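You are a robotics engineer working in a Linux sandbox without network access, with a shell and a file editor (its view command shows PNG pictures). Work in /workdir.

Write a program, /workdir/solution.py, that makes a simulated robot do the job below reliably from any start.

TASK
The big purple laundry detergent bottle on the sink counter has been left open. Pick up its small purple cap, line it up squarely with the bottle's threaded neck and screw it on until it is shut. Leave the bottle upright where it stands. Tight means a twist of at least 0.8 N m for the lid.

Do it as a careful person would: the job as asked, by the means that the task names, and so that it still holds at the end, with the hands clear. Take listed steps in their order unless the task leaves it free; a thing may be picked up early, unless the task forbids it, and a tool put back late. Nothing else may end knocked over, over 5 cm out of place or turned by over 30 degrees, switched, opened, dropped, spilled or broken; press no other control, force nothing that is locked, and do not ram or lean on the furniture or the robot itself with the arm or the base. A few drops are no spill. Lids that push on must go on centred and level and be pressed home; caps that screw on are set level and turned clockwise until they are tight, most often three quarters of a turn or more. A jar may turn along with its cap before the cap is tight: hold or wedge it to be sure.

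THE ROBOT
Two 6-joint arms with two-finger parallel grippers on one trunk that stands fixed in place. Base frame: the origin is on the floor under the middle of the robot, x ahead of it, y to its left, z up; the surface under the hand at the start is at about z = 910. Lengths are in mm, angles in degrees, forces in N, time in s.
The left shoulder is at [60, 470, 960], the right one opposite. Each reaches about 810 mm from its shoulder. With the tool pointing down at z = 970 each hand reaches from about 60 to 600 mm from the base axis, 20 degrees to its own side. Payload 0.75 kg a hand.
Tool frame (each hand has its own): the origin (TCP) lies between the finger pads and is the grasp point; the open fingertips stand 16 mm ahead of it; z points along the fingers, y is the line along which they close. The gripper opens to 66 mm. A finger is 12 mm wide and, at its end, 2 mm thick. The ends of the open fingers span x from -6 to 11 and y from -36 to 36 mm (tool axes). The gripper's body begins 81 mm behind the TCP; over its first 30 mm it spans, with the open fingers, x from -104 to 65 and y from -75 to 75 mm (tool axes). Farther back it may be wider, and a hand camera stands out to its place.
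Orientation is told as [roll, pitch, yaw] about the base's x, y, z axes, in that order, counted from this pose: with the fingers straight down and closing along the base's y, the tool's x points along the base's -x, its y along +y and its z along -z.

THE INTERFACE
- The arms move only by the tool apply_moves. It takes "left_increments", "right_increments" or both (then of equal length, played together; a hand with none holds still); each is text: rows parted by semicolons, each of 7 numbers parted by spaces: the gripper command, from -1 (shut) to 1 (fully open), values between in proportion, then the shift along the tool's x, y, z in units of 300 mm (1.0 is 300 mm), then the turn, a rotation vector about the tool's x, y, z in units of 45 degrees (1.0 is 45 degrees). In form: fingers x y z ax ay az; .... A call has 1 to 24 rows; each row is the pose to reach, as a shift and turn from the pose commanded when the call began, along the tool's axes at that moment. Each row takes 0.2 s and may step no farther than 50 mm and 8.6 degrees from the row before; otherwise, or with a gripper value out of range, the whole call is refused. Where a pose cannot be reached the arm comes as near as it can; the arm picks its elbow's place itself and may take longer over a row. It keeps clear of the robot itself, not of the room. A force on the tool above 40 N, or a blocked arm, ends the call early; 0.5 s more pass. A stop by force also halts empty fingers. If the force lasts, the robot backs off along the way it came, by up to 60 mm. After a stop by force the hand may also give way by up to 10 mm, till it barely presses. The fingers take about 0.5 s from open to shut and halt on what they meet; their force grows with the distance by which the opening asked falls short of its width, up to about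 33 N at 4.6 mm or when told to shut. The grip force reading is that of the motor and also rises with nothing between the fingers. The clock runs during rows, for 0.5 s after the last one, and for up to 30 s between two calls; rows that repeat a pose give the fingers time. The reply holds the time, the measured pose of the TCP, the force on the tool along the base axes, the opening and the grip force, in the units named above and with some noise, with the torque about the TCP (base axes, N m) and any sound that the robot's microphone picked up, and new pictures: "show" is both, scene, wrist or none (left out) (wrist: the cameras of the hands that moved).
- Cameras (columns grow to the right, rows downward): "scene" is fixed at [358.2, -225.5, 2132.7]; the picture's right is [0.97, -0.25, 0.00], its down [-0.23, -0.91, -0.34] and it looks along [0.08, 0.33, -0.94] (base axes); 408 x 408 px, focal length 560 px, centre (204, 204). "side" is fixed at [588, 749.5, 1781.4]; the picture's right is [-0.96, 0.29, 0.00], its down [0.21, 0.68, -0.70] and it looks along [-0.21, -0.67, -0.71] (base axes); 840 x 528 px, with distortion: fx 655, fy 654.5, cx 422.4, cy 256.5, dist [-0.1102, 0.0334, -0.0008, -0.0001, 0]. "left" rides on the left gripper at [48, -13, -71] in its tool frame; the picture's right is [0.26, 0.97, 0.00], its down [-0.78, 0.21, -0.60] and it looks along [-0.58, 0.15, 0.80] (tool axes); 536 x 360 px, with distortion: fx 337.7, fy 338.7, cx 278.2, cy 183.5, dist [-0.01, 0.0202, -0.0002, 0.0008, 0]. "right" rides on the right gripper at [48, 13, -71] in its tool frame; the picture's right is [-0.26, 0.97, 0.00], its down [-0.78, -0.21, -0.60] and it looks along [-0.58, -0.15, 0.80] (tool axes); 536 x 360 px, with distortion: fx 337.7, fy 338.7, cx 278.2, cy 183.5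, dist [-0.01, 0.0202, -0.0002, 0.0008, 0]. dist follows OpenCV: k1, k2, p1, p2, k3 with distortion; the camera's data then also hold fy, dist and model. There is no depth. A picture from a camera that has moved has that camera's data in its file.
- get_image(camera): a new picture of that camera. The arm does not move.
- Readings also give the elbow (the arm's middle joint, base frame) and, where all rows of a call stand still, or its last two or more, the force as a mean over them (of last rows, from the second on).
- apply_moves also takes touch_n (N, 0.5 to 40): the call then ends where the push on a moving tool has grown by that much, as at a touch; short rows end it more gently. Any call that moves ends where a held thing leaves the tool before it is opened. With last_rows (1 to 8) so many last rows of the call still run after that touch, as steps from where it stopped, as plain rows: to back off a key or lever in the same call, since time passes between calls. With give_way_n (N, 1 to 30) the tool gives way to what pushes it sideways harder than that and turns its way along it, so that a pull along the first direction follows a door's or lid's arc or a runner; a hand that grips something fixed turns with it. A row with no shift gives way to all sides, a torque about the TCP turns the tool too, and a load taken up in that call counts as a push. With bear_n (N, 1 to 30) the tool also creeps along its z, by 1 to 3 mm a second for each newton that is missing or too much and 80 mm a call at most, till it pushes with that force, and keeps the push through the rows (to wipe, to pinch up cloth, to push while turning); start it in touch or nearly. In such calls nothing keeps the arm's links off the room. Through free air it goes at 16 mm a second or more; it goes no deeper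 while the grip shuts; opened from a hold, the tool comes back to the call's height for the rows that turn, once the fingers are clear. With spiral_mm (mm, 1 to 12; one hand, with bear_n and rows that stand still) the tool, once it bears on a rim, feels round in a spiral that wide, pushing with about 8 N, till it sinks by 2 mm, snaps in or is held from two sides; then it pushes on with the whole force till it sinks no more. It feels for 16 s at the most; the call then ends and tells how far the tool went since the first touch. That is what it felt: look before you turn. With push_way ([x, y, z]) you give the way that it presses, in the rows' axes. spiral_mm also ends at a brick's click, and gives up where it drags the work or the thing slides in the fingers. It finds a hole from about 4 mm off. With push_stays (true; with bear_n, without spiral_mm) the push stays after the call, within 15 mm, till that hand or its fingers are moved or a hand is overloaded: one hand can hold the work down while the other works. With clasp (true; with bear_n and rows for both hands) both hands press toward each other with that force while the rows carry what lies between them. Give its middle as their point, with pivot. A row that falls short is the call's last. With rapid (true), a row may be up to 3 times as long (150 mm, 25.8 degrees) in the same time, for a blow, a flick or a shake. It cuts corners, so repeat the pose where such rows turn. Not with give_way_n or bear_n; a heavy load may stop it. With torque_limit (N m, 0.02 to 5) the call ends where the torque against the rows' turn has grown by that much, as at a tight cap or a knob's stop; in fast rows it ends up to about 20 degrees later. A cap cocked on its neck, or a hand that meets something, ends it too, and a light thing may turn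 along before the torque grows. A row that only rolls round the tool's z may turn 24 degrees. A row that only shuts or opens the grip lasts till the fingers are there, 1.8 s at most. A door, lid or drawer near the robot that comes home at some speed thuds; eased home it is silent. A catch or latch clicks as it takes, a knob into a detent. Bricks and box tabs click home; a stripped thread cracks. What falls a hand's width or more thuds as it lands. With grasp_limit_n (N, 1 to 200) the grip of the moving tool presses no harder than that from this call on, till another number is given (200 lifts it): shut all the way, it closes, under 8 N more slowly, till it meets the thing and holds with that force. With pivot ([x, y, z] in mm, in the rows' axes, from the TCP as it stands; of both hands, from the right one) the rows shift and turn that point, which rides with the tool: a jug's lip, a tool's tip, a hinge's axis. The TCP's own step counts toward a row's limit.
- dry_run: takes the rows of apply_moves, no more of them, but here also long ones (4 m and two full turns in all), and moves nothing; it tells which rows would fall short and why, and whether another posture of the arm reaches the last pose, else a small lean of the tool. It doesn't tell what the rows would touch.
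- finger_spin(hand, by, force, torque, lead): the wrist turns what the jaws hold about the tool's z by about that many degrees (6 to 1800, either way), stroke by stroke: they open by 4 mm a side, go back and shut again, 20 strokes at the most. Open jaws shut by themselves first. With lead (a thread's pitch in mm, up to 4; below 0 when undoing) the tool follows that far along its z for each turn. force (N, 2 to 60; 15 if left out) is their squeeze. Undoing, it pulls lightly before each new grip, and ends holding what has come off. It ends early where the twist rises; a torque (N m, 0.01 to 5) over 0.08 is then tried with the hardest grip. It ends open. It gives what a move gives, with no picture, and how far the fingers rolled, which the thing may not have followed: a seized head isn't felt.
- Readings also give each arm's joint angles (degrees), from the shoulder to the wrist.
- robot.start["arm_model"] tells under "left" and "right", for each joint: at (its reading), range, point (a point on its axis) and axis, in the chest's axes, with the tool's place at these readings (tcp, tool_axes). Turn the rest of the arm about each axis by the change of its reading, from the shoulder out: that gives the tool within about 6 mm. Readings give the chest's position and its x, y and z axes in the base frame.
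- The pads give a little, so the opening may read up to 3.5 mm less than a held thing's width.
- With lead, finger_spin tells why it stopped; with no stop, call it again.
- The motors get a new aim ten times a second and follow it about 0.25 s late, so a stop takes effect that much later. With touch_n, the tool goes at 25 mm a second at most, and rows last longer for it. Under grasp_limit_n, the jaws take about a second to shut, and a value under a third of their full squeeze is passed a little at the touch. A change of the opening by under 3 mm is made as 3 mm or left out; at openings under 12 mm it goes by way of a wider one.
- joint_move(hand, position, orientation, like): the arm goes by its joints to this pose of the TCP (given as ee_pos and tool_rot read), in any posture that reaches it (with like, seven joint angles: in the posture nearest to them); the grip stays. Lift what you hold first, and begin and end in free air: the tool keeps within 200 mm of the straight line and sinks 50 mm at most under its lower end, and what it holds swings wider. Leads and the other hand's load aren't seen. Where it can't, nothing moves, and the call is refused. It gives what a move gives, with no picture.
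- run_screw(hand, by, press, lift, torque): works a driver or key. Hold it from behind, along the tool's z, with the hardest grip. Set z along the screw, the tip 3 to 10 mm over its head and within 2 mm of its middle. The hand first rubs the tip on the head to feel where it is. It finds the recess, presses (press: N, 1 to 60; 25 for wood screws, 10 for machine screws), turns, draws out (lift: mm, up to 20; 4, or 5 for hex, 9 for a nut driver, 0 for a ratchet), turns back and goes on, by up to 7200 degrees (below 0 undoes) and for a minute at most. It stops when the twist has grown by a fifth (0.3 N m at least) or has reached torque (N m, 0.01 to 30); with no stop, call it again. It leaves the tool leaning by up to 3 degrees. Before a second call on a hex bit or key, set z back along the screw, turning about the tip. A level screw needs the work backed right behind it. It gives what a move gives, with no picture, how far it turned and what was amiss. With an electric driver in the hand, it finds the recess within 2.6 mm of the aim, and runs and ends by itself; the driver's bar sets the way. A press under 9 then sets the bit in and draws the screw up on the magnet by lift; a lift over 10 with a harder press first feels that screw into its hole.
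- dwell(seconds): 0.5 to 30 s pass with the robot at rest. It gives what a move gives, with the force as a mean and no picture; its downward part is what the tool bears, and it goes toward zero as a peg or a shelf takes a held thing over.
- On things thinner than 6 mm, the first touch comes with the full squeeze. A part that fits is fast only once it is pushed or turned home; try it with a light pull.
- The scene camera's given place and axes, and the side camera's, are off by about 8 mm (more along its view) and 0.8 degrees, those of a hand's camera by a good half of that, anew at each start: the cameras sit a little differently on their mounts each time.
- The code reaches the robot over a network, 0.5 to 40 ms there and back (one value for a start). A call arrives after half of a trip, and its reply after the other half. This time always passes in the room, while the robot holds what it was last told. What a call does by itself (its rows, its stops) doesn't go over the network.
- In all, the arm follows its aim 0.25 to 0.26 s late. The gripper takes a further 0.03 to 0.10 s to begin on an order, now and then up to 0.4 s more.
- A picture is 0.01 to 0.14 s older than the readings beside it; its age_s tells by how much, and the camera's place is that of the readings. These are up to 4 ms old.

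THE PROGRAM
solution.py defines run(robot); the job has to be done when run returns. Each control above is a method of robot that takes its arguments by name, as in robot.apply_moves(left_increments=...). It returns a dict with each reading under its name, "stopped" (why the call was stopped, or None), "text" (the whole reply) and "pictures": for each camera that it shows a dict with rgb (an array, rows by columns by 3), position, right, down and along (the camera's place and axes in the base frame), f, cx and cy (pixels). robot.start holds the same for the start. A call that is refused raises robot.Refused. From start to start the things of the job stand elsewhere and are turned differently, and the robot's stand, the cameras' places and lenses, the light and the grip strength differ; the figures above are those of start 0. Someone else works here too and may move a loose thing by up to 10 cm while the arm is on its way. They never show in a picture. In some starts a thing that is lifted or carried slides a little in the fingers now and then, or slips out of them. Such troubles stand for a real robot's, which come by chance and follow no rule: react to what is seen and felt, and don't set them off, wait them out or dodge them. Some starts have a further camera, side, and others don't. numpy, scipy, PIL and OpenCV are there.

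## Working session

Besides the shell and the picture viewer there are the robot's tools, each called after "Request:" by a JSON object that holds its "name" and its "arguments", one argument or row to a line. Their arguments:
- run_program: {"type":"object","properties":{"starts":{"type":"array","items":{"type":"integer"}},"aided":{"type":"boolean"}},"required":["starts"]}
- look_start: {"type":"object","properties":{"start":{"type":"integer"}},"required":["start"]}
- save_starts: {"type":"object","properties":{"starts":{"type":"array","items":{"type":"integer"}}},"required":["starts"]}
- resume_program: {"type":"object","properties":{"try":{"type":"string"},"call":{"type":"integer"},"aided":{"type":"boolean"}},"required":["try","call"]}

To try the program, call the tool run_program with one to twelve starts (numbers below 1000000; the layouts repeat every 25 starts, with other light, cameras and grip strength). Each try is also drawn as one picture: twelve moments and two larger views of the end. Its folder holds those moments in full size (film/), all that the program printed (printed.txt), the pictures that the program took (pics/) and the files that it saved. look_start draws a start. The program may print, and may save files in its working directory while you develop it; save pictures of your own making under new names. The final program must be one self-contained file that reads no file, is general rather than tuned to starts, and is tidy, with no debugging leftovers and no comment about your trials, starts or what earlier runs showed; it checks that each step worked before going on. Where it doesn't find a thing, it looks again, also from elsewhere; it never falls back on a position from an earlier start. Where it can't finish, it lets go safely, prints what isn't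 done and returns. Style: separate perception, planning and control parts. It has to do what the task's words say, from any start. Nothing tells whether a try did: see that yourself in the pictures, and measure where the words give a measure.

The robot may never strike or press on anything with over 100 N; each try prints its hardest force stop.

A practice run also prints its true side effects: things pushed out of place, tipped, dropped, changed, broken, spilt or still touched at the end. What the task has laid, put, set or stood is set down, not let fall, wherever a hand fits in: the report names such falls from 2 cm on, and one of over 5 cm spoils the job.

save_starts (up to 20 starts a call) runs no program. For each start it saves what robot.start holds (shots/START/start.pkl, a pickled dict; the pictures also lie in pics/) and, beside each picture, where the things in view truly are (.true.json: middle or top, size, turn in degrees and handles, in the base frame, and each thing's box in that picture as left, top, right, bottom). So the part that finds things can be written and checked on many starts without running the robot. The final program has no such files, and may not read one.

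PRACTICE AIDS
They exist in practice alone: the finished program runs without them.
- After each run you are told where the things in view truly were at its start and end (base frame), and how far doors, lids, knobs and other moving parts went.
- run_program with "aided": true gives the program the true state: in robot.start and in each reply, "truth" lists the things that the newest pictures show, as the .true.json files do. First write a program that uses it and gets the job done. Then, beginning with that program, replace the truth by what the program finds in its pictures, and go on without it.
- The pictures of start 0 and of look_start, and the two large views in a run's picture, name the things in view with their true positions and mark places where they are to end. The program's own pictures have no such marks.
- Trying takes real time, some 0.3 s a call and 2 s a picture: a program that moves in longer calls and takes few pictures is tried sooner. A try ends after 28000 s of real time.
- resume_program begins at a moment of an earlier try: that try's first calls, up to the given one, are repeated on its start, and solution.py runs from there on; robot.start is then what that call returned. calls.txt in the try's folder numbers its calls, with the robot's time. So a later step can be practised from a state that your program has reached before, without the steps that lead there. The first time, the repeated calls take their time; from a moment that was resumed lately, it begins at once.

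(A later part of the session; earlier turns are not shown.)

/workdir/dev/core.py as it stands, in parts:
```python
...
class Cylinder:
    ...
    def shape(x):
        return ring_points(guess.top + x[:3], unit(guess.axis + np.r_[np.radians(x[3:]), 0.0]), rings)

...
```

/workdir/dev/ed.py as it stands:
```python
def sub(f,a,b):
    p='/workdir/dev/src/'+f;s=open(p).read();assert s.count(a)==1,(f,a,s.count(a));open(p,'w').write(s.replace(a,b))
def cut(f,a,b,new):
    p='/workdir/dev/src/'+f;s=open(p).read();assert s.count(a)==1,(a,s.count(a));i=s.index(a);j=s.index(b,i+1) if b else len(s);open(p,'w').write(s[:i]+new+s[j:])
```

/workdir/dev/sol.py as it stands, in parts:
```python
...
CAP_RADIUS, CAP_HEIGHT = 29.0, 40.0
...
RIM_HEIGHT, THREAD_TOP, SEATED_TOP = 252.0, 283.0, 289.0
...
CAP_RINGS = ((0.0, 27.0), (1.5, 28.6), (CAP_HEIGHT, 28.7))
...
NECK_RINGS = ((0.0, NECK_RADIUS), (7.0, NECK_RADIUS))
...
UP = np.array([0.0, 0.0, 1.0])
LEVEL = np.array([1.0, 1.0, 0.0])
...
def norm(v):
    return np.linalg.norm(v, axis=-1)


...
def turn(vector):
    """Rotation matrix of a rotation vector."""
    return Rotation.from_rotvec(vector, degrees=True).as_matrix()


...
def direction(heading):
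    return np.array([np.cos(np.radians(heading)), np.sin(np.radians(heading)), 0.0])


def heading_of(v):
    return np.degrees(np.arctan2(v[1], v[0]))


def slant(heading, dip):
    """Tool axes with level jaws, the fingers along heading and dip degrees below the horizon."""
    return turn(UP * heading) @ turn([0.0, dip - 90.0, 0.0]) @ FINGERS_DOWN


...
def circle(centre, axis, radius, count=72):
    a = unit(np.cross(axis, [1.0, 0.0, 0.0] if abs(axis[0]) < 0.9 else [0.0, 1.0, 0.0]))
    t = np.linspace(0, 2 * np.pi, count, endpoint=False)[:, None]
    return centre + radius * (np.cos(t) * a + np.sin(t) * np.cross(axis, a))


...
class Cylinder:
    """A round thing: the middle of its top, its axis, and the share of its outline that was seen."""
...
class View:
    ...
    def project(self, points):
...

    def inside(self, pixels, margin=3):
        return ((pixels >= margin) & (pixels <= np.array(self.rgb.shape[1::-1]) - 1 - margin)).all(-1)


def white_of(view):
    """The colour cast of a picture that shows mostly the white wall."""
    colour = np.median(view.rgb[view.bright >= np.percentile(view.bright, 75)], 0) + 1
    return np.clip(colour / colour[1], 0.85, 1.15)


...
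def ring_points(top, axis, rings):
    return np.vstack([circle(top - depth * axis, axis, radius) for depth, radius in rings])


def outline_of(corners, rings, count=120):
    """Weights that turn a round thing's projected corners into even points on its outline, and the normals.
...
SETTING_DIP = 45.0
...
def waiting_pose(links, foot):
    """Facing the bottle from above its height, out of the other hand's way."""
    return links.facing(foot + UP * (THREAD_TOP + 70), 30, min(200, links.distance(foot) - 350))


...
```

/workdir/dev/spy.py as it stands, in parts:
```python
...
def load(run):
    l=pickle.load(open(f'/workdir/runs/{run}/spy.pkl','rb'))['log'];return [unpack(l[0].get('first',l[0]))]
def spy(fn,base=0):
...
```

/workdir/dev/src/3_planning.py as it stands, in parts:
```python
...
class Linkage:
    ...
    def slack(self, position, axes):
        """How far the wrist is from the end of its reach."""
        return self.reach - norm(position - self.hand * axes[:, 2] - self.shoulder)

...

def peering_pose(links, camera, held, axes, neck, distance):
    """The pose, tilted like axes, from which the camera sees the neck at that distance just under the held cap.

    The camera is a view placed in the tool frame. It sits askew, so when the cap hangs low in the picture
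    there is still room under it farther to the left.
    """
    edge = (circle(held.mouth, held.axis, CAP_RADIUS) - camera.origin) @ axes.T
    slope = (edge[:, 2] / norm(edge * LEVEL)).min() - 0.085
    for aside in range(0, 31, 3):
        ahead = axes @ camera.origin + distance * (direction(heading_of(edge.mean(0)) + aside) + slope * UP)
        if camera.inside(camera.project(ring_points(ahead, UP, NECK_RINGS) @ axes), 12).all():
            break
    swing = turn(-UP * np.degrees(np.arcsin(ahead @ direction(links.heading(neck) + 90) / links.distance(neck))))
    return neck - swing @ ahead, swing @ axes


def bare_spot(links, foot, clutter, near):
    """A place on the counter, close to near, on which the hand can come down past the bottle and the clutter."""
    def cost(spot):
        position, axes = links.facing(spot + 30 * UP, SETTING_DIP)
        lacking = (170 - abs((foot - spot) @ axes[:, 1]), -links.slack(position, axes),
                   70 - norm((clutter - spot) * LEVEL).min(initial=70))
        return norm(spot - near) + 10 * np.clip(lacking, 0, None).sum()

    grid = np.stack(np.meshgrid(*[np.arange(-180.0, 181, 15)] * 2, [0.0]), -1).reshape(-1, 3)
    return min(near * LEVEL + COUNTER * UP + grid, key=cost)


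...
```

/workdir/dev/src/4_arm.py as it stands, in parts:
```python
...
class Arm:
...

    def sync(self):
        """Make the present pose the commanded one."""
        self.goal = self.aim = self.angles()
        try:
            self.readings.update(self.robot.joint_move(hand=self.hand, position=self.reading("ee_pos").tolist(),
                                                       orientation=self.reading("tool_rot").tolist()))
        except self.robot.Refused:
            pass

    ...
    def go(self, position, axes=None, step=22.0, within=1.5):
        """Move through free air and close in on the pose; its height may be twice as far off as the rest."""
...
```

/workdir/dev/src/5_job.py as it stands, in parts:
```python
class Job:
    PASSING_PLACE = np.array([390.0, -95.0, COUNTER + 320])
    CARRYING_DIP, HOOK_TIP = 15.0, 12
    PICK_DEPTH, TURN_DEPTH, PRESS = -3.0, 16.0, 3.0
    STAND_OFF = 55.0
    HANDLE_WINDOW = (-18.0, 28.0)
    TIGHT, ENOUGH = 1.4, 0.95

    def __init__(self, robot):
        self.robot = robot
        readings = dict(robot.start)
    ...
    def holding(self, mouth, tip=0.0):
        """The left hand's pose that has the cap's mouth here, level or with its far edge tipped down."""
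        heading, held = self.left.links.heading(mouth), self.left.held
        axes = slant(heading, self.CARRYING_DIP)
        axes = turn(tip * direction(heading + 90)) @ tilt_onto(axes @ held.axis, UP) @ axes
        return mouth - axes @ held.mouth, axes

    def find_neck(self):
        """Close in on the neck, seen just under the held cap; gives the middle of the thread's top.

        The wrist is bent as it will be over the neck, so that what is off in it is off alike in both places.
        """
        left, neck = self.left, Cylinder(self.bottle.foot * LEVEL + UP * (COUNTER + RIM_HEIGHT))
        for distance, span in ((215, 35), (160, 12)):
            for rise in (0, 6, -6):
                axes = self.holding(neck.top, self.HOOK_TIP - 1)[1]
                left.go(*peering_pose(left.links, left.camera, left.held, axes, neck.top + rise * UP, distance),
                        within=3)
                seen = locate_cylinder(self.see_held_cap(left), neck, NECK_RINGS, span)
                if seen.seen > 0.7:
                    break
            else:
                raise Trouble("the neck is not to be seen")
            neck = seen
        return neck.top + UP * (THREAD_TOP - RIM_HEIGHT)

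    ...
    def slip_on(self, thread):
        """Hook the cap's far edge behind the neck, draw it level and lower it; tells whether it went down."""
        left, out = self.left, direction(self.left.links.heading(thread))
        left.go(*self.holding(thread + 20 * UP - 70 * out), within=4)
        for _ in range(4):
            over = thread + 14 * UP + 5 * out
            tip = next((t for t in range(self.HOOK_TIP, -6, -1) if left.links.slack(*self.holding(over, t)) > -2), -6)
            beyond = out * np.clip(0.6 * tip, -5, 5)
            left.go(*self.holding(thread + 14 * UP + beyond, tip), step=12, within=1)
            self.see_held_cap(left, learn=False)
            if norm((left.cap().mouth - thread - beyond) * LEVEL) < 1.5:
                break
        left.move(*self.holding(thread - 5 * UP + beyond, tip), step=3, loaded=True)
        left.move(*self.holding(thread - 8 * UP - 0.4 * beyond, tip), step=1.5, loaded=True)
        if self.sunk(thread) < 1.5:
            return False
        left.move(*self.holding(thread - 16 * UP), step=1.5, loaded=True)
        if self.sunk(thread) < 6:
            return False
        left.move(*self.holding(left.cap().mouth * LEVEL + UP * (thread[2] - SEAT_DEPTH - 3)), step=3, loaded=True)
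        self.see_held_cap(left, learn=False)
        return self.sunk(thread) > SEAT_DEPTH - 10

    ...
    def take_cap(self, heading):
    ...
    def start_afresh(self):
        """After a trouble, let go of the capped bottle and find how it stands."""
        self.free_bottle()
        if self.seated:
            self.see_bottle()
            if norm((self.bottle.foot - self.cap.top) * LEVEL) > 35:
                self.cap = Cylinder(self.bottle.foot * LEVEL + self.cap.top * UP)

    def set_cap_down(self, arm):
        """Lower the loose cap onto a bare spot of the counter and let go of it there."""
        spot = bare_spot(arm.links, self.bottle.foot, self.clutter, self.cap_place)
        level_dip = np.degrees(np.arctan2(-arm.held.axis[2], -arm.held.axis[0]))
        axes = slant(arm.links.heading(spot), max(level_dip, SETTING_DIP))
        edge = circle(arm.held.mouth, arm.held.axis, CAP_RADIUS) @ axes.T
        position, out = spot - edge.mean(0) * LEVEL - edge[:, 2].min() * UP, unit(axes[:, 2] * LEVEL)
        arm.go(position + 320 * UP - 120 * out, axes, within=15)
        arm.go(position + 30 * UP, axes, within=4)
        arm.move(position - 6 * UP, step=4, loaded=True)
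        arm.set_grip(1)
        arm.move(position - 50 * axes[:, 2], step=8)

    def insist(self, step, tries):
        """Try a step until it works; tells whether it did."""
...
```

```bash
cd /workdir; python3 - <<'E'
import sys;sys.path.insert(0,'dev')
from ed import *
cut('3_planning.py','def peering_pose(','def bare_spot(','''def peering_pose(links, camera, held, axes, neck, distance):
    """The pose, tilted like axes, from which the camera sees the neck at that distance past the held cap.

    The camera is a view placed in the tool frame. The neck is best seen just under the cap; when that
    has slid down in the fingers, there is more room in the picture farther to the left.
    """
    cap = cv2.convexHull(camera.project(ring_points(held.top, held.axis, CAP_RINGS)).astype(np.float32))
    edge = (circle(held.mouth, held.axis, CAP_RADIUS) - camera.origin) @ axes.T
    heading, slope = heading_of(edge.mean(0)), (edge[:, 2] / norm(edge * LEVEL)).min() - 0.085
    places = [axes @ camera.origin + distance * (direction(heading + aside) + (slope + rise) * UP)
              for aside in range(0, 31, 3) for rise in np.arange(0, 0.2, 0.02)]

    def cost(place):
        corners = camera.project(ring_points(place, UP, NECK_RINGS) @ axes)
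        outline = outline_of(corners, NECK_RINGS, 30)[0] @ corners
        room = min(camera.margin(outline).min(), *(-cv2.pointPolygonTest(cap, pixel, True) for pixel in outline))
        return 0.05 * norm(place - places[0]) - min(room, 14)

    ahead = min(places, key=cost)
    swing = turn(-UP * np.degrees(np.arcsin(ahead @ direction(links.heading(neck) + 90) / links.distance(neck))))
    return neck - swing @ ahead, swing @ axes


''')
cut('2_perception.py','    def inside(self, pixels, margin=3):','def white_of','''    def margin(self, pixels):
        """How far the pixels lie within the picture."""
        return np.minimum(pixels, np.array(self.rgb.shape[1::-1]) - 1 - pixels).min(-1)

    def inside(self, pixels, margin=3):
        return self.margin(pixels) >= margin


''')
sub('5_job.py','''    def find_neck(self):
''','''    def hook_tip(self, thread):
        """How far the arm's reach lets the cap be tipped over the neck."""
        over = thread + 14 * UP + 5 * direction(self.left.links.heading(thread))
        return next((t for t in range(self.HOOK_TIP, -6, -1) if self.left.links.slack(*self.holding(over, t)) > -2), -6)

    def find_neck(self):
''')
sub('5_job.py','''            over = thread + 14 * UP + 5 * out
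            tip = next((t for t in range(self.HOOK_TIP, -6, -1) if left.links.slack(*self.holding(over, t)) > -2), -6)
''','''            tip = self.hook_tip(thread)
''')
sub('5_job.py','''        for distance, span in ((215, 35), (160, 12)):
            for rise in (0, 6, -6):
                axes = self.holding(neck.top, self.HOOK_TIP - 1)[1]
''','''        thread_length = UP * (THREAD_TOP - RIM_HEIGHT)
        for distance, span in ((215, 35), (160, 12)):
            for rise in (0, 5, -5):
                axes = self.holding(neck.top, self.hook_tip(neck.top + thread_length) - 1)[1]
''')
sub('5_job.py','return neck.top + UP * (THREAD_TOP - RIM_HEIGHT)','return neck.top + thread_length')
sub('5_job.py','seen just under the held cap; gives','seen past the held cap; gives')
E
bash dev/build.sh; python3 - <<'E'
import sys,time;sys.path.insert(0,'/workdir/dev')
import spy,sol,pickle,numpy as np
from sol import *
class R: pass
r=R();r.start=spy.load('037_start204')[0];j=Job(r);L=j.left;ims=[]
for neck in (np.array([667,181,1162.]),np.array([500,100,1162.])):
  for x,t in((-28,11.5),(-20,18),(-16,21.7),(-12,25),(-8,29)):
    L.held=Cylinder(np.array([x,0,-1.]),np.array([-np.cos(np.radians(t)),0,-np.sin(np.radians(t))]));im=np.full((360,536,3),220,np.uint8)
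    cv2.fillConvexPoly(im,cv2.convexHull(L.camera.project(ring_points(L.held.top,L.held.axis,CAP_RINGS)).astype(np.int32)),(120,0,90))
    for d in(215,160):
        t0=time.time();tip=j.hook_tip(neck+31*UP);a=j.holding(neck,tip-1)[1];p,ax=peering_pose(L.links,L.camera,L.held,a,neck,d)
        px=L.camera.project((ring_points(neck,UP,NECK_RINGS)-p)@ax);m=p+ax@L.held.mouth
        for q in outline_of(px,NECK_RINGS)[0]@px: cv2.circle(im,q.astype(int),1,(0,0,255) if d==215 else (0,120,0),-1)
        if d==160: print(x,d,'tip',tip,p.round(),'head %.1f dip %.0f'%(heading_of(ax[:,1])-90,np.degrees(np.arcsin(-ax[2,2]))),'mouth gap %.0f'%norm((m-neck)*LEVEL),'z %.0f'%m[2],'slack %.0f'%L.links.slack(p,ax),'%.2fs'%(time.time()-t0))
    ims.append(cv2.copyMakeBorder(cv2.resize(im[::-1,::-1],None,fx=.5,fy=.5,interpolation=cv2.INTER_AREA),1,1,1,1,0))
cv2.imwrite('/workdir/dev/m0.png',np.vstack([np.hstack(ims[:5]),np.hstack(ims[5:])]))
E
```

```text
-28 160 tip 11 [ 596.  204. 1194.] head -26.4 dip 21 mouth gap 73 z 1181 slack 82 0.03s
-20 160 tip 4 [ 595.  205. 1199.] head -26.4 dip 21 mouth gap 71 z 1178 slack 80 0.03s
-16 160 tip 0 [ 591.  191. 1207.] head -27.8 dip 21 mouth gap 71 z 1182 slack 74 0.03s
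-12 160 tip -4 [ 586.  161. 1213.] head -30.4 dip 20 mouth gap 79 z 1185 slack 65 0.03s
-8 160 tip -6 [ 587.  161. 1222.] head -30.4 dip 22 mouth gap 78 z 1191 slack 53 0.03s
-28 160 tip 12 [ 437.  140. 1195.] head -41.2 dip 22 mouth gap 73 z 1182 slack 152 0.03s
-20 160 tip 12 [ 438.  140. 1210.] head -41.2 dip 29 mouth gap 72 z 1189 slack 119 0.03s
-16 160 tip 12 [ 427.  120. 1227.] head -43.6 dip 33 mouth gap 75 z 1202 slack 90 0.03s
-12 160 tip 12 [ 415.   93. 1241.] head -46.7 dip 36 mouth gap 86 z 1212 slack 61 0.03s
-8 160 tip 12 [ 412.   86. 1250.] head -47.5 dip 40 mouth gap 91 z 1218 slack 38 0.03s
```

View /workdir/dev/m0.png

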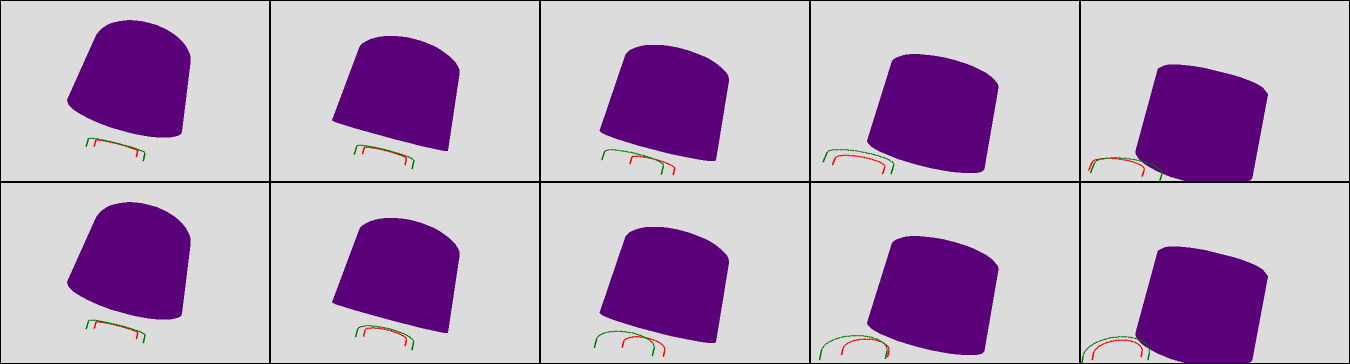

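```bash
cd /workdir; python3 - <<'E'
import sys;sys.path.insert(0,'dev')
from ed import *
sub('4_arm.py','''    def sync(self):
''','''    def level_dip(self):
        """The dip of the hand at which the cap in it is level."""
        return np.degrees(np.arctan2(-self.held.axis[2], -self.held.axis[0]))

    def sync(self):
''')
sub('5_job.py','''        level_dip = np.degrees(np.arctan2(-arm.held.axis[2], -arm.held.axis[0]))
''','')
sub('5_job.py','max(level_dip, SETTING_DIP)','max(arm.level_dip(), SETTING_DIP)')
sub('5_job.py','''                axes = self.holding(neck.top, self.hook_tip(neck.top + thread_length) - 1)[1]
''','''                tip = min(self.hook_tip(neck.top + thread_length), self.PEERING_DIP - left.level_dip())
                axes = self.holding(neck.top, tip)[1]
''')
sub('5_job.py','CARRYING_DIP, HOOK_TIP = 15.0, 12','CARRYING_DIP, PEERING_DIP, HOOK_TIP = 15.0, 23.0, 12')
E
bash dev/build.sh; cat > dev/exp_high.py <<'E'
import sys,os,numpy as np
sys.path.insert(0,'/workdir/dev')
import spy,sol
from sol import *
def f(R):
    j=Job(R)
    j.insist(j.survey,2) and j.insist(j.prepare,2) and j.insist(j.put_cap_on,5)
    for depth in (15,11):
        if not j.seated: break
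        L=j.left;h=L.links.heading(j.cap.top);dip=j.dip
        j.TURN_DEPTH=depth;j.dip=next(d for d in range(int(38-depth),10,-1) if L.links.slack(j.cap.top-depth*UP,slant(h,d))>0)
        print('! FAULT high grip',depth,j.dip)
        j.take_cap(h);j.seated=False;j.start_afresh();j.TURN_DEPTH=16.;j.dip=dip
        L.links.planar=True;L.go(*waiting_pose(L.links,j.bottle.foot),within=10)
        j.insist(j.put_cap_on,6)
    print('! seated',j.seated);j.insist(j.let_go,2);R.get_image(camera='scene')
run=spy.spy(f)
E
cp dev/exp_high.py solution.py
```

```text
(no output)
```

Request:
{"name": "run_program", "arguments": {
  "starts": [204,39,312,321,402,406,411,424],
  "aided": true
}}

```text
start 204: the program ran to its end; ended at 280 s after 183 calls; force stops 0; side effects: none; picture: runs/038_start204/film.png
truly, at the start (base frame, mm): laundry detergent middle [667.0, 181.0, 1051.0], turned 128.0 degrees; dish cloth middle [530.0, -590.0, 911.0], its own corners [[709.0, -717.0, 911.0], [660.0, -421.0, 911.0], [359.0, -465.0, 911.0], [411.0, -764.0, 911.0]], 100% lying open; dinner plate middle [510.0, -200.0, 920.0], turned 90.0 degrees; kitchen roll middle [650.0, -710.0, 1026.0], turned 90.0 degrees
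truly, at the end (base frame, mm): laundry detergent middle [667.0, 181.0, 1051.0], turned 128.0 degrees; lid middle [667.0, 181.0, 1179.0], turned 132.0 degrees; dinner plate middle [510.0, -200.0, 920.0], turned 90.0 degrees; dish cloth middle [530.0, -590.0, 911.0], its own corners [[709.0, -717.0, 911.0], [660.0, -421.0, 911.0], [359.0, -465.0, 911.0], [411.0, -764.0, 911.0]], 100% lying open; tap spout middle [789.0, 595.0, 1182.0], turned to 0.0 degrees (shut 0.0, open 60.0); kitchen roll middle [650.0, -710.0, 1026.0], turned 90.0 degrees; sponge middle [450.0, 70.0, 926.0]
truly, parts that move: tap spout turns from 0 (shut) to 60 (open) degrees: 0 at the start, 0 to 0 on the way, 0 at the end; dishwasher program dial turns from 0 (shut) to 240 (open) degrees: 0 at the start, 0 to 0 on the way, 0 at the end; candles drawer slides from 0 (shut) to 95 (open) mm: -0 at the start, -0 to -0 on the way, -0 at the end; ginger drawer slides from 0 (shut) to 95 (open) mm: 0 at the start, 0 to 0 on the way, 0 at the end

start 39: the program ran to its end; ended at 238 s after 153 calls; force stops 0; side effects: none; picture: runs/038_start39/film.png
truly, at the start (base frame, mm): laundry detergent middle [601.0, 119.0, 1051.0], turned 56.0 degrees; dish cloth middle [480.0, -640.0, 911.0], its own corners [[659.0, -767.0, 911.0], [610.0, -471.0, 911.0], [309.0, -515.0, 911.0], [361.0, -814.0, 911.0]], 100% lying open; dinner plate middle [460.0, -250.0, 920.0], turned 90.0 degrees; kitchen roll middle [600.0, -760.0, 1026.0], turned 90.0 degrees; tap spout middle [739.0, 545.0, 1182.0], turned to 0.0 degrees (shut 0.0, open 60.0)
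truly, at the end (base frame, mm): laundry detergent middle [600.0, 119.0, 1051.0], turned 56.0 degrees; dinner plate middle [460.0, -250.0, 920.0], turned 90.0 degrees; tap spout middle [739.0, 545.0, 1182.0], turned to 0.0 degrees (shut 0.0, open 60.0); dish cloth middle [480.0, -640.0, 911.0], its own corners [[659.0, -767.0, 911.0], [610.0, -471.0, 911.0], [309.0, -515.0, 911.0], [361.0, -814.0, 911.0]], 100% lying open; cereal bowl middle [720.0, -350.0, 941.0], turned 90.0 degrees
truly, parts that move: tap spout turns from 0 (shut) to 60 (open) degrees: 0 at the start, 0 to 0 on the way, 0 at the end; candles drawer slides from 0 (shut) to 95 (open) mm: -0 at the start, -0 to -0 on the way, -0 at the end; ginger drawer slides from 0 (shut) to 95 (open) mm: 0 at the start, 0 to 0 on the way, 0 at the end

start 312: the program ran to its end; ended at 235 s after 156 calls; force stops 0; side effects: none; picture: runs/038_start312/film.png
truly, at the start (base frame, mm): laundry detergent middle [528.0, 143.0, 1051.0], turned 109.0 degrees; dish cloth middle [480.0, -590.0, 911.0], its own corners [[659.0, -717.0, 911.0], [610.0, -421.0, 911.0], [309.0, -465.0, 911.0], [361.0, -764.0, 911.0]], 100% lying open; dinner plate middle [460.0, -200.0, 920.0], turned 90.0 degrees; kitchen roll middle [600.0, -710.0, 1026.0], turned 90.0 degrees
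truly, at the end (base frame, mm): laundry detergent middle [523.0, 145.0, 1051.0], turned 105.0 degrees; lid middle [523.0, 145.0, 1180.0], turned 111.0 degrees; dinner plate middle [460.0, -200.0, 920.0], turned 90.0 degrees; dish cloth middle [480.0, -590.0, 911.0], its own corners [[659.0, -717.0, 911.0], [610.0, -421.0, 911.0], [309.0, -465.0, 911.0], [361.0, -764.0, 911.0]], 100% lying open; kitchen roll middle [600.0, -710.0, 1026.0], turned 90.0 degrees; cereal bowl middle [720.0, -300.0, 941.0], turned 90.0 degrees; sponge middle [400.0, 70.0, 926.0]
truly, parts that move: tap spout turns from 0 (shut) to 60 (open) degrees: 0 at the start, 0 to 0 on the way, 0 at the end; dishwasher program dial turns from 0 (shut) to 240 (open) degrees: 0 at the start, 0 to 0 on the way, 0 at the end; candles drawer slides from 0 (shut) to 95 (open) mm: -0 at the start, -0 to -0 on the way, -0 at the end

start 321: the program ran to its end; ended at 225 s after 146 calls; force stops 0; side effects: none; picture: runs/038_start321/film.png
truly, at the start (base frame, mm): laundry detergent middle [589.0, 217.0, 1051.0], turned 25.0 degrees; dish cloth middle [530.0, -590.0, 911.0], its own corners [[709.0, -717.0, 911.0], [660.0, -421.0, 911.0], [359.0, -465.0, 911.0], [411.0, -764.0, 911.0]], 100% lying open; dinner plate middle [510.0, -200.0, 920.0], turned 90.0 degrees; kitchen roll middle [650.0, -710.0, 1026.0], turned 90.0 degrees
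truly, at the end (base frame, mm): laundry detergent middle [590.0, 217.0, 1051.0], turned 25.0 degrees; lid middle [590.0, 217.0, 1180.0], turned 128.0 degrees; dinner plate middle [510.0, -200.0, 920.0], turned 90.0 degrees; dish cloth middle [530.0, -590.0, 911.0], its own corners [[709.0, -717.0, 911.0], [660.0, -421.0, 911.0], [359.0, -465.0, 911.0], [411.0, -764.0, 911.0]], 100% lying open; tap spout middle [789.0, 595.0, 1182.0], turned to 0.0 degrees (shut 0.0, open 60.0)
truly, parts that move: tap spout turns from 0 (shut) to 60 (open) degrees: 0 at the start, 0 to 0 on the way, 0 at the end; candles drawer slides from 0 (shut) to 95 (open) mm: 0 at the start, 0 to 0 on the way, 0 at the end

start 402: the program ran to its end; ended at 274 s after 191 calls; force stops 0; side effects: none; picture: runs/038_start402/film.png
truly, at the start (base frame, mm): laundry detergent middle [416.0, 144.0, 1051.0], turned -33.0 degrees; dinner plate middle [460.0, -300.0, 920.0], turned 90.0 degrees; dish cloth middle [480.0, -690.0, 911.0], its own corners [[659.0, -817.0, 911.0], [610.0, -521.0, 911.0], [309.0, -565.0, 911.0], [361.0, -864.0, 911.0]], 100% lying open
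truly, at the end (base frame, mm): laundry detergent middle [417.0, 144.0, 1051.0], turned -33.0 degrees; dinner plate middle [460.0, -300.0, 920.0], turned 90.0 degrees; lid middle [376.0, -157.0, 930.0], turned 113.0 degrees; cereal bowl middle [720.0, -400.0, 941.0], turned 90.0 degrees; dish cloth middle [480.0, -690.0, 911.0], its own corners [[659.0, -817.0, 911.0], [610.0, -521.0, 911.0], [309.0, -565.0, 911.0], [361.0, -864.0, 911.0]], 100% lying open
truly, parts that move: tap spout turns from 0 (shut) to 60 (open) degrees: 0 at the start, 0 to 0 on the way, 0 at the end

start 406: the program ran to its end; ended at 222 s after 156 calls; force stops 2, the hardest at 40 N; side effects: none; picture: runs/038_start406/film.png
truly, at the start (base frame, mm): laundry detergent middle [637.0, 147.0, 1051.0], turned 117.0 degrees; dinner plate middle [460.0, -300.0, 920.0], turned 90.0 degrees; dish cloth middle [480.0, -690.0, 911.0], its own corners [[659.0, -817.0, 911.0], [610.0, -521.0, 911.0], [309.0, -565.0, 911.0], [361.0, -864.0, 911.0]], 100% lying open; tap spout middle [739.0, 495.0, 1182.0], turned to 0.0 degrees (shut 0.0, open 60.0)
truly, at the end (base frame, mm): laundry detergent middle [636.0, 147.0, 1051.0], turned 117.0 degrees; dinner plate middle [460.0, -300.0, 920.0], turned 90.0 degrees; tap spout middle [739.0, 495.0, 1182.0], turned to 0.0 degrees (shut 0.0, open 60.0); lid middle [501.0, -99.0, 930.0], turned 95.0 degrees; cereal bowl middle [720.0, -400.0, 941.0], turned 90.0 degrees; dish cloth middle [480.0, -690.0, 911.0], its own corners [[659.0, -817.0, 911.0], [610.0, -521.0, 911.0], [309.0, -565.0, 911.0], [361.0, -864.0, 911.0]], 100% lying open
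truly, parts that move: tap spout turns from 0 (shut) to 60 (open) degrees: 0 at the start, 0 to 0 on the way, 0 at the end; dishwasher program dial turns from 0 (shut) to 240 (open) degrees: 0 at the start, 0 to 0 on the way, 0 at the end; candles drawer slides from 0 (shut) to 95 (open) mm: 0 at the start, 0 to 0 on the way, 0 at the end; tap lever turns from 0 (shut) to 40 (open) degrees: 0 at the start, 0 to 0 on the way, 0 at the end; bouillon drawer slides from 0 (shut) to 95 (open) mm: 0 at the start, 0 to 0 on the way, 0 at the end; ginger drawer slides from 0 (shut) to 95 (open) mm: 0 at the start, 0 to 0 on the way, 0 at the end

start 411: the program ran to its end; ended at 278 s after 195 calls; force stops 0; side effects: none; picture: runs/038_start411/film.png
truly, at the start (base frame, mm): laundry detergent middle [469.0, 0.0, 1051.0], turned -56.0 degrees; dinner plate middle [460.0, -450.0, 920.0], turned 90.0 degrees; lid middle [520.0, -250.0, 930.0], turned 90.0 degrees; sponge middle [400.0, -180.0, 926.0]; dishwasher program dial middle [280.0, -310.0, 777.0], turned to 0.0 degrees (shut 0.0, open 240.0); dishwasher power button middle [289.0, -250.0, 771.0], slid to -0.0 (shut 0.0, open 2.0)
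truly, at the end (base frame, mm): laundry detergent middle [470.0, 0.0, 1051.0], turned -55.0 degrees; dinner plate middle [460.0, -450.0, 920.0], turned 90.0 degrees; tap spout middle [739.0, 345.0, 1182.0], turned to 0.0 degrees (shut 0.0, open 60.0); sponge middle [400.0, -180.0, 926.0]; lid middle [330.0, -85.0, 930.0], turned 116.0 degrees; mug middle [708.0, -266.0, 958.0], turned 130.0 degrees
truly, parts that move: dishwasher program dial turns from 0 (shut) to 240 (open) degrees: 0 at the start, 0 to 0 on the way, 0 at the end; dishwasher power button slides from 0 (shut) to 2 (open) mm: -0 at the start, -0 to -0 on the way, -0 at the end; tap spout turns from 0 (shut) to 60 (open) degrees: 0 at the start, 0 to 0 on the way, 0 at the end; candles drawer slides from 0 (shut) to 95 (open) mm: -0 at the start, -0 to -0 on the way, -0 at the end

start 424: the program ran to its end; ended at 296 s after 190 calls; force stops 0; side effects: none; picture: runs/038_start424/film.png
truly, at the start (base frame, mm): laundry detergent middle [660.0, 189.0, 1051.0], turned 149.0 degrees; dish cloth middle [480.0, -590.0, 911.0], its own corners [[659.0, -717.0, 911.0], [610.0, -421.0, 911.0], [309.0, -465.0, 911.0], [361.0, -764.0, 911.0]], 100% lying open; dinner plate middle [460.0, -200.0, 920.0], turned 90.0 degrees; kitchen roll middle [600.0, -710.0, 1026.0], turned 90.0 degrees
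truly, at the end (base frame, mm): laundry detergent middle [660.0, 189.0, 1051.0], turned 149.0 degrees; dinner plate middle [460.0, -200.0, 920.0], turned 90.0 degrees; dish cloth middle [480.0, -590.0, 911.0], its own corners [[659.0, -717.0, 911.0], [610.0, -421.0, 911.0], [309.0, -465.0, 911.0], [361.0, -764.0, 911.0]], 100% lying open; kitchen roll middle [600.0, -710.0, 1026.0], turned 90.0 degrees; sponge middle [400.0, 70.0, 926.0]; cereal bowl middle [720.0, -300.0, 941.0], turned 90.0 degrees
truly, parts that move: tap spout turns from 0 (shut) to 60 (open) degrees: 0 at the start, 0 to 0 on the way, 0 at the end; candles drawer slides from 0 (shut) to 95 (open) mm: 0 at the start, 0 to 0 on the way, 0 at the end; ginger drawer slides from 0 (shut) to 95 (open) mm: 0 at the start, 0 to 0 on the way, 0 at the end; bouillon drawer slides from 0 (shut) to 95 (open) mm: 0 at the start, 0 to 0 on the way, 0 at the end
```

```bash
cd /workdir; for s in 204 39 312 321 402 406 411 424; do echo "$s: $(grep -E '^=> sunk|^=> .*slip_on|^! |Trouble|Error|left neck' runs/038_start$s/out.txt | sed -E 's/^v [0-9]+ left neck.*seen ([0-9.]+).*/n\1/; s/=> [0-9]+ slip_on/ok/; s/=> sunk/S/; s/! FAULT high grip/\nHIGH/; s/Trouble: the //; s/  +/ /g' | cut -c1-90 | tr '\n' ';' | sed 's/;;/\n   /g')"; done
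```

```text
204: n0.21;n1.00;n1.00;S 34.1 held [-12.7 0.3 5.8] [-54.3 0.1 -18.3];ok 1.0
   HIGH 15 23;n1.00;n1.00;S 33.7 held [-10.2 0.4 -6.8] [-50.9 0.2 -26.4];ok 1.0
   HIGH 11 27;n1.00;n0.88;S 0.5 held [-11.1 0. -7.5] [-50.8 -0.3 -26.5];ok 0.0;cap did not go over the neck.;n1.00;n0.99;S -0.3 held [-11.1 -0. -7.5] [-50.8 -0.4 -26.6];ok 0.0;cap did not go over the neck.;n1.00;n0.90;S 33.5 held [-11.1 0. -7.2] [-50.9 -0.3 -26.2];ok 1.0;! seated True;
39: n1.00;n1.00;S 0.3 held [-11.6 0.4 1.7] [-52.9 -0.1 -22. ];ok 0.0;cap did not go over the neck.;n1.00;n1.00;S 0.3 held [-11.6 0.4 1.8] [-53. -0.1 -21.8];ok 0.0;cap did not go over the neck.;n1.00;n1.00;S -1.5 held [-11.6 0.4 1.8] [-52.9 -0.1 -22. ];ok 0.0;cap did not go over the neck.;n1.00;n1.00;S -1.3 held [-11.5 0.4 1.9] [-53.1 -0. -21.6];ok 0.0;cap did not go over the neck.;n1.00;n1.00;S 1.4 held [-11.6 0.4 1.9] [-53. -0.1 -21.9];ok 0.0;cap did not go over the neck.;! seated False;
312: n1.00;n1.00;S 33.8 held [-19.7 0.4 0.8] [-55. 0.4 -15.9];ok 1.0
   HIGH 15 23;n1.00;n1.00;S 33.0 held [-13.7 0.3 -9.7] [-53.6 -0.1 -20.2];ok 1.0
   HIGH 11 27;n0.98;n1.00;S -1.1 held [-8.5 0.2 -8.8] [-50.6 -0.3 -26.8];ok 0.0;cap did not go over the neck.;n0.99;n0.97;S 33.4 held [ -7.8 -0. -10.1] [-50.2 -0.5 -27.6];ok 1.0;! seated True;
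321: n1.00;n0.92;S 33.9 held [-21.2 0.8 1.5] [-55.2 1.1 -15.2];ok 1.0
   HIGH 15 23;n1.00;n0.98;S 33.8 held [-11.2 0.4 -5.9] [-52.4 0.1 -23.1];ok 1.0
   HIGH 11 27;n0.97;n0.75;S 33.3 held [-7.1 0.2 -7.3] [-49.2 -0.1 -29.4];ok 1.0;! seated True;
402: n1.00;n1.00;S 33.2 held [-25. 0.6 -1.6] [-56. 0.9 -12.1];ok 1.0
   HIGH 15 23;n0.76;n0.81;S 33.1 held [-13. 0.6 -11.5] [-52.2 0.5 -23.6];ok 1.0
   HIGH 11 27;n0.51;n0.38;n0.51;neck is not to be seen.;n0.55;n0.42;n0.50;neck is not to be seen.;n0.52;n0.47;n0.45;neck is not to be seen.;n0.49;n0.50;n0.47;neck is not to be seen.;n0.53;n0.47;n0.48;neck is not to be seen.;n0.49;n0.54;n0.49;neck is not to be seen.;! seated False;
406: n0.90;n1.00;S 33.6 held [-27.2 0.5 -2. ] [-56. 0.7 -12.3];ok 1.0
   HIGH 15 23;n0.51;n0.48;n0.47;neck is not to be seen.;n0.49;n0.44;n0.49;neck is not to be seen.;n0.51;n0.41;n0.52;neck is not to be seen.;n0.53;n0.46;n0.48;neck is not to be seen.;n0.52;n0.42;n0.45;neck is not to be seen.;n0.54;n0.37;n0.46;neck is not to be seen.;! seated False;! 152 STOP stopped in row 4 (left hand): the force on the tool passed its limit at 40 N (t;! 153 STOP stopped in row 4 (left hand): the force on the tool passed its limit at 40 N (t;
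411: n1.00;n1.00;S 32.4 held [-21.9 0.5 -6.6] [-54.1 -0.3 -18.8];ok 1.0
   HIGH 15 23;n1.00;n0.99;S 33.6 held [-13.9 0.6 -7.7] [-52.8 0.1 -22.3];ok 1.0
   HIGH 11 27;n0.53;n0.40;n0.42;neck is not to be seen.;n0.43;n0.41;n0.34;neck is not to be seen.;n0.42;n0.45;n0.36;neck is not to be seen.;n0.40;n0.42;n0.32;neck is not to be seen.;n0.43;n0.43;n0.39;neck is not to be seen.;n0.45;n0.42;n0.31;neck is not to be seen.;! seated False;
424: n1.00;n0.99;S 33.2 held [-27.5 0.2 -1.8] [-55.8 0.4 -12.8];ok 1.0
   HIGH 15 23;n1.00;n1.00;S -0.8 held [-15.7 0.9 -9.1] [-53.8 1.8 -19.6];ok 0.0;cap did not go over the neck.;n1.00;n1.00;S -0.8 held [-15.7 0.9 -9.1] [-53.7 1.8 -19.8];ok 0.0;cap did not go over the neck.;n1.00;n0.98;S -0.4 held [-15.8 0.9 -9.1] [-53.7 1.8 -19.8];ok 0.0;cap did not go over the neck.;n0.99;n0.99;S -1.4 held [-15.5 1. -9.1] [-53.8 2.2 -19.6];ok 0.0;cap did not go over the neck.;n0.97;n1.00;S 0.6 held [-15.9 0.9 -9.2] [-53.6 1.6 -20.1];ok 0.0;cap did not go over the neck.;n1.00;n0.99;S -1.2 held [-15.8 0.9 -9.2] [-53.7 1.6 -20. ];ok 0.0;cap did not go over the neck.;! seated False;
```

```bash
cd /workdir; python3 dev/hover.py 038 | sed 's/neck err.*tip/tip/' | cut -c1-120; awk '/^== [0-9]+ slip_on/{n++} n==2' runs/038_start39/out.txt | grep -v '^l \|^g ' | head -24 | cut -c1-170
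```

```text
start39 0 true mouth [ 4.2  0.1 15.1] own [ 3.6  0.6 14.4] tip 5
start39 0 true mouth [ 4.7 -0.6 15.1] own [ 4.3 -0.4 14.4] tip 5
start39 0 true mouth [ 2.3  1.5 14.1] own [ 2.8  2.1 14.1] tip 4
start39 0 true mouth [ 3.2 -2.6 14.1] own [ 2.8 -2.8 13.9] tip 6
start39 0 true mouth [ 6.9 -0.4 14.1] own [ 6.7 -0.6 14.3] tip 5
start204 1 true mouth [ 1.2 -0.1 13. ] own [ 1.1  0.1 12.9] tip 3
start204 1 true mouth [-3.7  0.6 14.1] own [-3.1 -0.1 14.2] tip -6
start204 0 true mouth [-3.8  3.8 14.1] own [-3.1  2.8 14.6] tip -7
start204 0 true mouth [-3.4 -1.6 15.2] own [-3.1 -1.9 14.8] tip -7
start204 1 true mouth [-0.4  1.  15.1] own [ 0.  -0.3 15. ] tip -6
start312 1 true mouth [ 5.8 -0.3 13.5] own [ 5.4 -0.7 13.5] tip 12
start312 1 true mouth [ 6.1  1.  15.4] own [ 5.8  0.3 15.1] tip 12
start312 0 true mouth [ 4.4  3.6 13.4] own [ 5.3  3.1 13.4] tip 12
start312 1 true mouth [ 4.1 -1.3 14.5] own [ 4.2 -1.9 14.5] tip 12
start321 1 true mouth [ 5.9  0.4 13.4] own [ 5.6  0.2 13.1] tip 11
start321 1 true mouth [ 5.4  1.2 17.4] own [ 5.3  0.8 17.3] tip 12
start321 1 true mouth [ 5.4  3.4 14.2] own [ 5.   2.6 14.8] tip 9
start402 1 true mouth [ 5.8  0.8 15.4] own [ 5.6 -0.3 15.7] tip 12
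start402 1 true mouth [ 5.8 -0.6 14.4] own [ 5.7 -1.1 14.8] tip 12
start406 1 true mouth [ 5.4 -0.6 13.4] own [ 4.5 -0.7 13.7] tip 11
start411 1 true mouth [ 5.1 -0.1 14.4] own [ 6.1 -0.1 14. ] tip 12
start411 1 true mouth [ 4.8 -0.8 15.1] own [ 4.8 -0.4 14.4] tip 7
start424 1 true mouth [ 6.2  0.9 12.3] own [ 5.6  0.5 12.6] tip 9
start424 0 true mouth [ 2.8  0.2 14. ] own [ 1.5  0.1 13.8] tip 1
start424 0 true mouth [ 1.9  2.2 14. ] own [ 0.7  2.6 13.9] tip 1
start424 0 true mouth [ 1.5 -1.5 14. ] own [ 1.  -2.2 13.9] tip 1
start424 0 true mouth [ 5.3  0.2 15. ] own [ 3.6  0.1 14.3] tip 0
start424 0 true mouth [-0.3  0.  14. ] own [-2.   0.2 14. ] tip 1
start424 0 true mouth [ 2.4  4.4 14. ] own [ 1.6  4.  13.6] tip -0
== 76 slip_on [ 602.4  122.1 1192.7]
#77 t116 l n5 p[536.8, 157.7, 1245.7] ypr[-32.1  20.7  -2.8] F[ 5 -2 -4] T[-0.2, -0.14, -0.03] g55.5/32 q[33  6 72  0 33  3] 
#78 t118 l n9 p[600.5, 120.0, 1244.9] ypr[-31.5  25.5  -2.1] F[-11   9  -8] T[-0.1, -0.03, -0.1] g55.5/32 q[33 29 34  0 53  3] 
#79 t119 l n3 p[599.6, 118.5, 1244.6] ypr[-31.8  25.6  -2.3] F[-23  15 -18] T[-0.17, -0.41, 0.04] g55.5/32 q[33 29 34  0 53  3] 
#80 t120 l n3 p[599.8, 117.1, 1243.4] ypr[-32.   25.7  -2.3] F[-23  16 -17] T[-0.13, -0.23, -0.01] g55.5/33 q[33 29 34  0 53  3] 
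#81 t121 l n1 p[599.8, 117.1, 1243.5] ypr[-32.   25.7  -2.3] F[-22  14 -16] T[-0.13, -0.19, -0.01] g55.5/33 q[33 29 34  0 53  3] show=wrist
T 81 lau [601, 119, 1051] y56 t0 lid [606, 115, 1228] y121 t5 rel 65
v 81 left cap [ 607.7  118.2 1246.9] moved[-0.1  0.   0.1] tilt[ 3.9 -2.6] seen 0.77 err[ 1.7  3.2 -1.1]
#82 t123 l n9 p[597.8, 116.6, 1228.4] ypr[-32.5  25.4  -2.1] F[ 25 -17  17] T[0.25, 0.34, 0.02] g55.5/32 q[33 26 43  0 47  2] 
#83 t125 l n6 p[594.5, 119.1, 1228.8] ypr[-32.6  24.8  -1.9] F[ 25 -16  17] T[0.25, 0.21, -0.04] g55.5/32 q[33 24 46  0 45  2] 
=> sunk 0.3 held [-11.6   0.4   1.8] [-53.   -0.1 -21.8]
=> 83 slip_on 0.0
Trouble: the cap did not go over the neck.
#84 t128 l n10 p[594.4, 118.5, 1251.3] ypr[-32.4  25.9  -2.2] F[-24  16 -20] T[-0.27, -0.35, -0.05] g55.5/33 q[33 29 32  0 55  2] 
#85 t130 l n7 p[512.3, 174.5, 1251.4] ypr[-32.3  21.   -2.6] F[ 16 -12  10] T[0.31, 0.37, 0.03] g55.5/32 q[33  0 78  0 33  2] 
== 85 seat_cap
#86 t130 l n1 p[512.2, 174.5, 1251.4] ypr[-32.3  21.   -2.6] F[ 14 -11  10] T[0.27, 0.35, 0.02] g55.5/33 q[33  0 78  0 33  2] show=wrist
T 86 lau [601, 119, 1051] y56 t0 lid [519, 172, 1236] y121 t0 rel 65
v 86 left cap [ 519.2  175.2 1255.5] moved[ 0.1 -0.  -0.1] tilt[0.3 0. ] seen 0.79 err[ 0.2  3.2 -0.5]
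#87 t131 r n3 p[401.0, -75.7, 1126.0] ypr[46.  44.3  3.2] F[-6 -9 -6] T[0.38, -0.19, 0.02] g65.4/0 q[49  4 84  0 46  4] 
#88 t132 r n1 p[401.0, -75.6, 1125.9] ypr[45.9 44.3  3.2] F[-3 -5 -2] T[0.27, -0.13, 0.05] g65.4/0 q[49  4 84  0 46  4] show=wrist
v 88 bottle [595.  108.9 911. ] yaw 54 match 0.93 err[ -6.  -10.1   1. ] -2
v 88 bottle [595.  108.9 911. ] yaw 54 match 0.93 err[ -6.  -10.1   1. ] -2
== 89 find_neck
```

```bash
cd /workdir; cat dev/showfit.py | head -24; for s in 402 406 411; do grep -B1 -E 'left neck.*seen 0\.[345]' runs/038_start$s/out.txt | head -2 | cut -c1-150; done; grep -E '^#(14[6-9]|15[0-6]) |^== 14|^! 15' runs/038_start406/out.txt | cut -c1-230
```

```text
import sys,numpy as np,cv2
sys.path.insert(0,'/workdir/dev');import sol,capfit
# showfit.py run kind half scale call... -> dev/m0.png
RINGS=dict(cap=sol.CAP_RINGS,neck=sol.NECK_RINGS,seated=sol.SEATED_RINGS);half,S=int(sys.argv[3]),float(sys.argv[4]);ims={}
for f,v in capfit.fits(sys.argv[1],(sys.argv[2],)):
    if str(f['n']) in sys.argv[5:]:
        im=cv2.resize((255*(v.rgb/255)**0.7).astype(np.uint8)[:,:,::-1],None,fx=S,fy=S,interpolation=cv2.INTER_CUBIC)
        P=(v.project(sol.ring_points(f['top'],f['axis'],RINGS[f['kind']]))+.5)*S
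        for p in P[::2]: cv2.circle(im,tuple(np.round(p).astype(int)),1,(0,255,0),-1)
        h=int(half*S);c=P.mean(0).astype(int);im=cv2.copyMakeBorder(im,h,h,h,h,0)[max(c[1],0)+h//3:max(c[1],0)+2*h-h//3,max(c[0],0):max(c[0],0)+2*h][::-1,::-1].copy()
        cv2.putText(im,f"{f['n']} {f['seen']:.2f}",(4,16),0,0.5,(0,255,255),1);ims[f['n']]=im
H=max(i.shape[0] for i in ims.values());cv2.imwrite('/workdir/dev/m0.png',np.hstack([cv2.copyMakeBorder(i,0,H-i.shape[0],0,0,0) for i in ims.values()]))
v 123 left cap [ 271.5  182.7 1258.7] moved[-2.4  5.8 -3.2] tilt[-3.2  3.6] seen 0.37 err[-9.5  1.7  2.7]
v 123 left neck [ 423.2  138.6 1160. ] moved[-20.8   8.5   6. ] tilt[-0.  0.] seen 0.51 err[ 6.2 -5.4 -2. ]
v 89 left cap [ 497.2  140.5 1253.1] moved[-2.8  0.6 -3.1] tilt[-2.2  1.4] seen 0.41 err[-0.8  0.5  5.1]
v 89 left neck [ 636.6  148.4 1165.7] moved[-6.1  0.9  2.3] tilt[ 0. -0.] seen 0.51 err[0.6 1.4 3.7]
v 129 left cap [ 323.3   36.  1256.5] moved[-3.4  5.7 -1.3] tilt[-5.4  8.9] seen 0.41 err[-1.7  3.   0.5]
v 129 left neck [ 476.8   -3.5 1161.1] moved[-18.5  11.5   6.3] tilt[-0. -0.] seen 0.53 err[ 6.8 -3.5 -0.9]
== 143 withdraw
#146 t197 l n5 p[457.8, 170.8, 1250.6] ypr[-34.8  34.   -2.8] F[ -1   1 -10] T[-0.27, -0.23, -0.08] g55.1/33 q[37 -2 72  0 54  4] 
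#147 t200 l n13 p[402.3, 396.8, 1231.6] ypr[-9.9 34.5 -2.7] F[10 -3  8] T[-0.12, -0.35, -0.03] g55.1/33 q[ 12 -30 102  -1  53   4] 
== 147 set_cap_down
#148 t205 l n21 p[416.8, 4.9, 1241.4] ypr[-50.3  42.3  -2.4] F[1 0 5] T[0.36, 0.16, 0.03] g55.1/33 q[53 31 20  0 82  3] 
#149 t209 l n17 p[507.2, -104.5, 970.2] ypr[-49.1  44.   -3.1] F[ 6 -8  5] T[0.27, 0.29, 0.0] g55.1/33 q[52 59 22  0 53  4] 
#150 t212 l n12 p[509.0, -107.1, 945.0] ypr[-49.1  43.4  -3.2] F[ 13 -17  14] T[0.32, 0.27, 0.04] g55.1/33 q[52 58 29  0 46  4] 
#151 t213 l n1 p[508.4, -106.3, 934.5] ypr[-49.   44.3  -3.1] F[ 1 -1  4] T[-0.34, -0.16, 0.01] g66.1/0 q[52 59 29  0 46  4] 
#152 t214 l n10 p[502.8, -103.4, 949.0] ypr[-49.3  44.2  -3.1] F[-20  28  -4] T[-0.29, -0.09, 0.01] g66.1/0 q[52 56 32  0 46  4] 
! 152 STOP stopped in row 4 (left hand): the force on the tool passed its limit at 40 N (the readings are from after the stop); the commanded pose is now the measured one
#153 t215 l n17 p[502.0, -101.7, 978.8] ypr[-49.5  42.3  -3.2] F[-1  2  4] T[0.23, 0.25, -0.01] g66.1/0 q[52 53 33  0 46  4] 
! 153 STOP stopped in row 4 (left hand): the force on the tool passed its limit at 40 N (the readings are from after the stop); the commanded pose is now the measured one
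#154 t220 l n24 p[410.0, 343.5, 1204.4] ypr[-18.1  33.9  -3.5] F[ 2 -2 -9] T[-0.06, -0.3, 0.04] g66.1/0 q[ 19 -28 106   1  46   2] 
#155 t222 l n5 p[398.2, 401.5, 1232.3] ypr[-10.   32.9  -3.4] F[ 3 -1 -8] T[-0.15, -0.32, -0.05] g66.1/0 q[ 11 -32 103   2  51   2] 
```

```bash
cd /workdir; python3 dev/showfit.py 038_start402 cap 230 0.95 123; cp dev/m0.png dev/m1.png; python3 dev/showfit.py 038_start406 cap 230 0.95 89; cp dev/m0.png dev/m2.png; python3 dev/showfit.py 038_start411 cap 230 0.95 129; python3 -c "
import cv2,numpy as np
a=[cv2.imread(f'/workdir/dev/m{k}.png') for k in (1,2,0)];h=min(i.shape[0] for i in a)
cv2.imwrite('/workdir/dev/m0.png',np.hstack([i[:h] for i in a]))"
```

```text
(no output)
```

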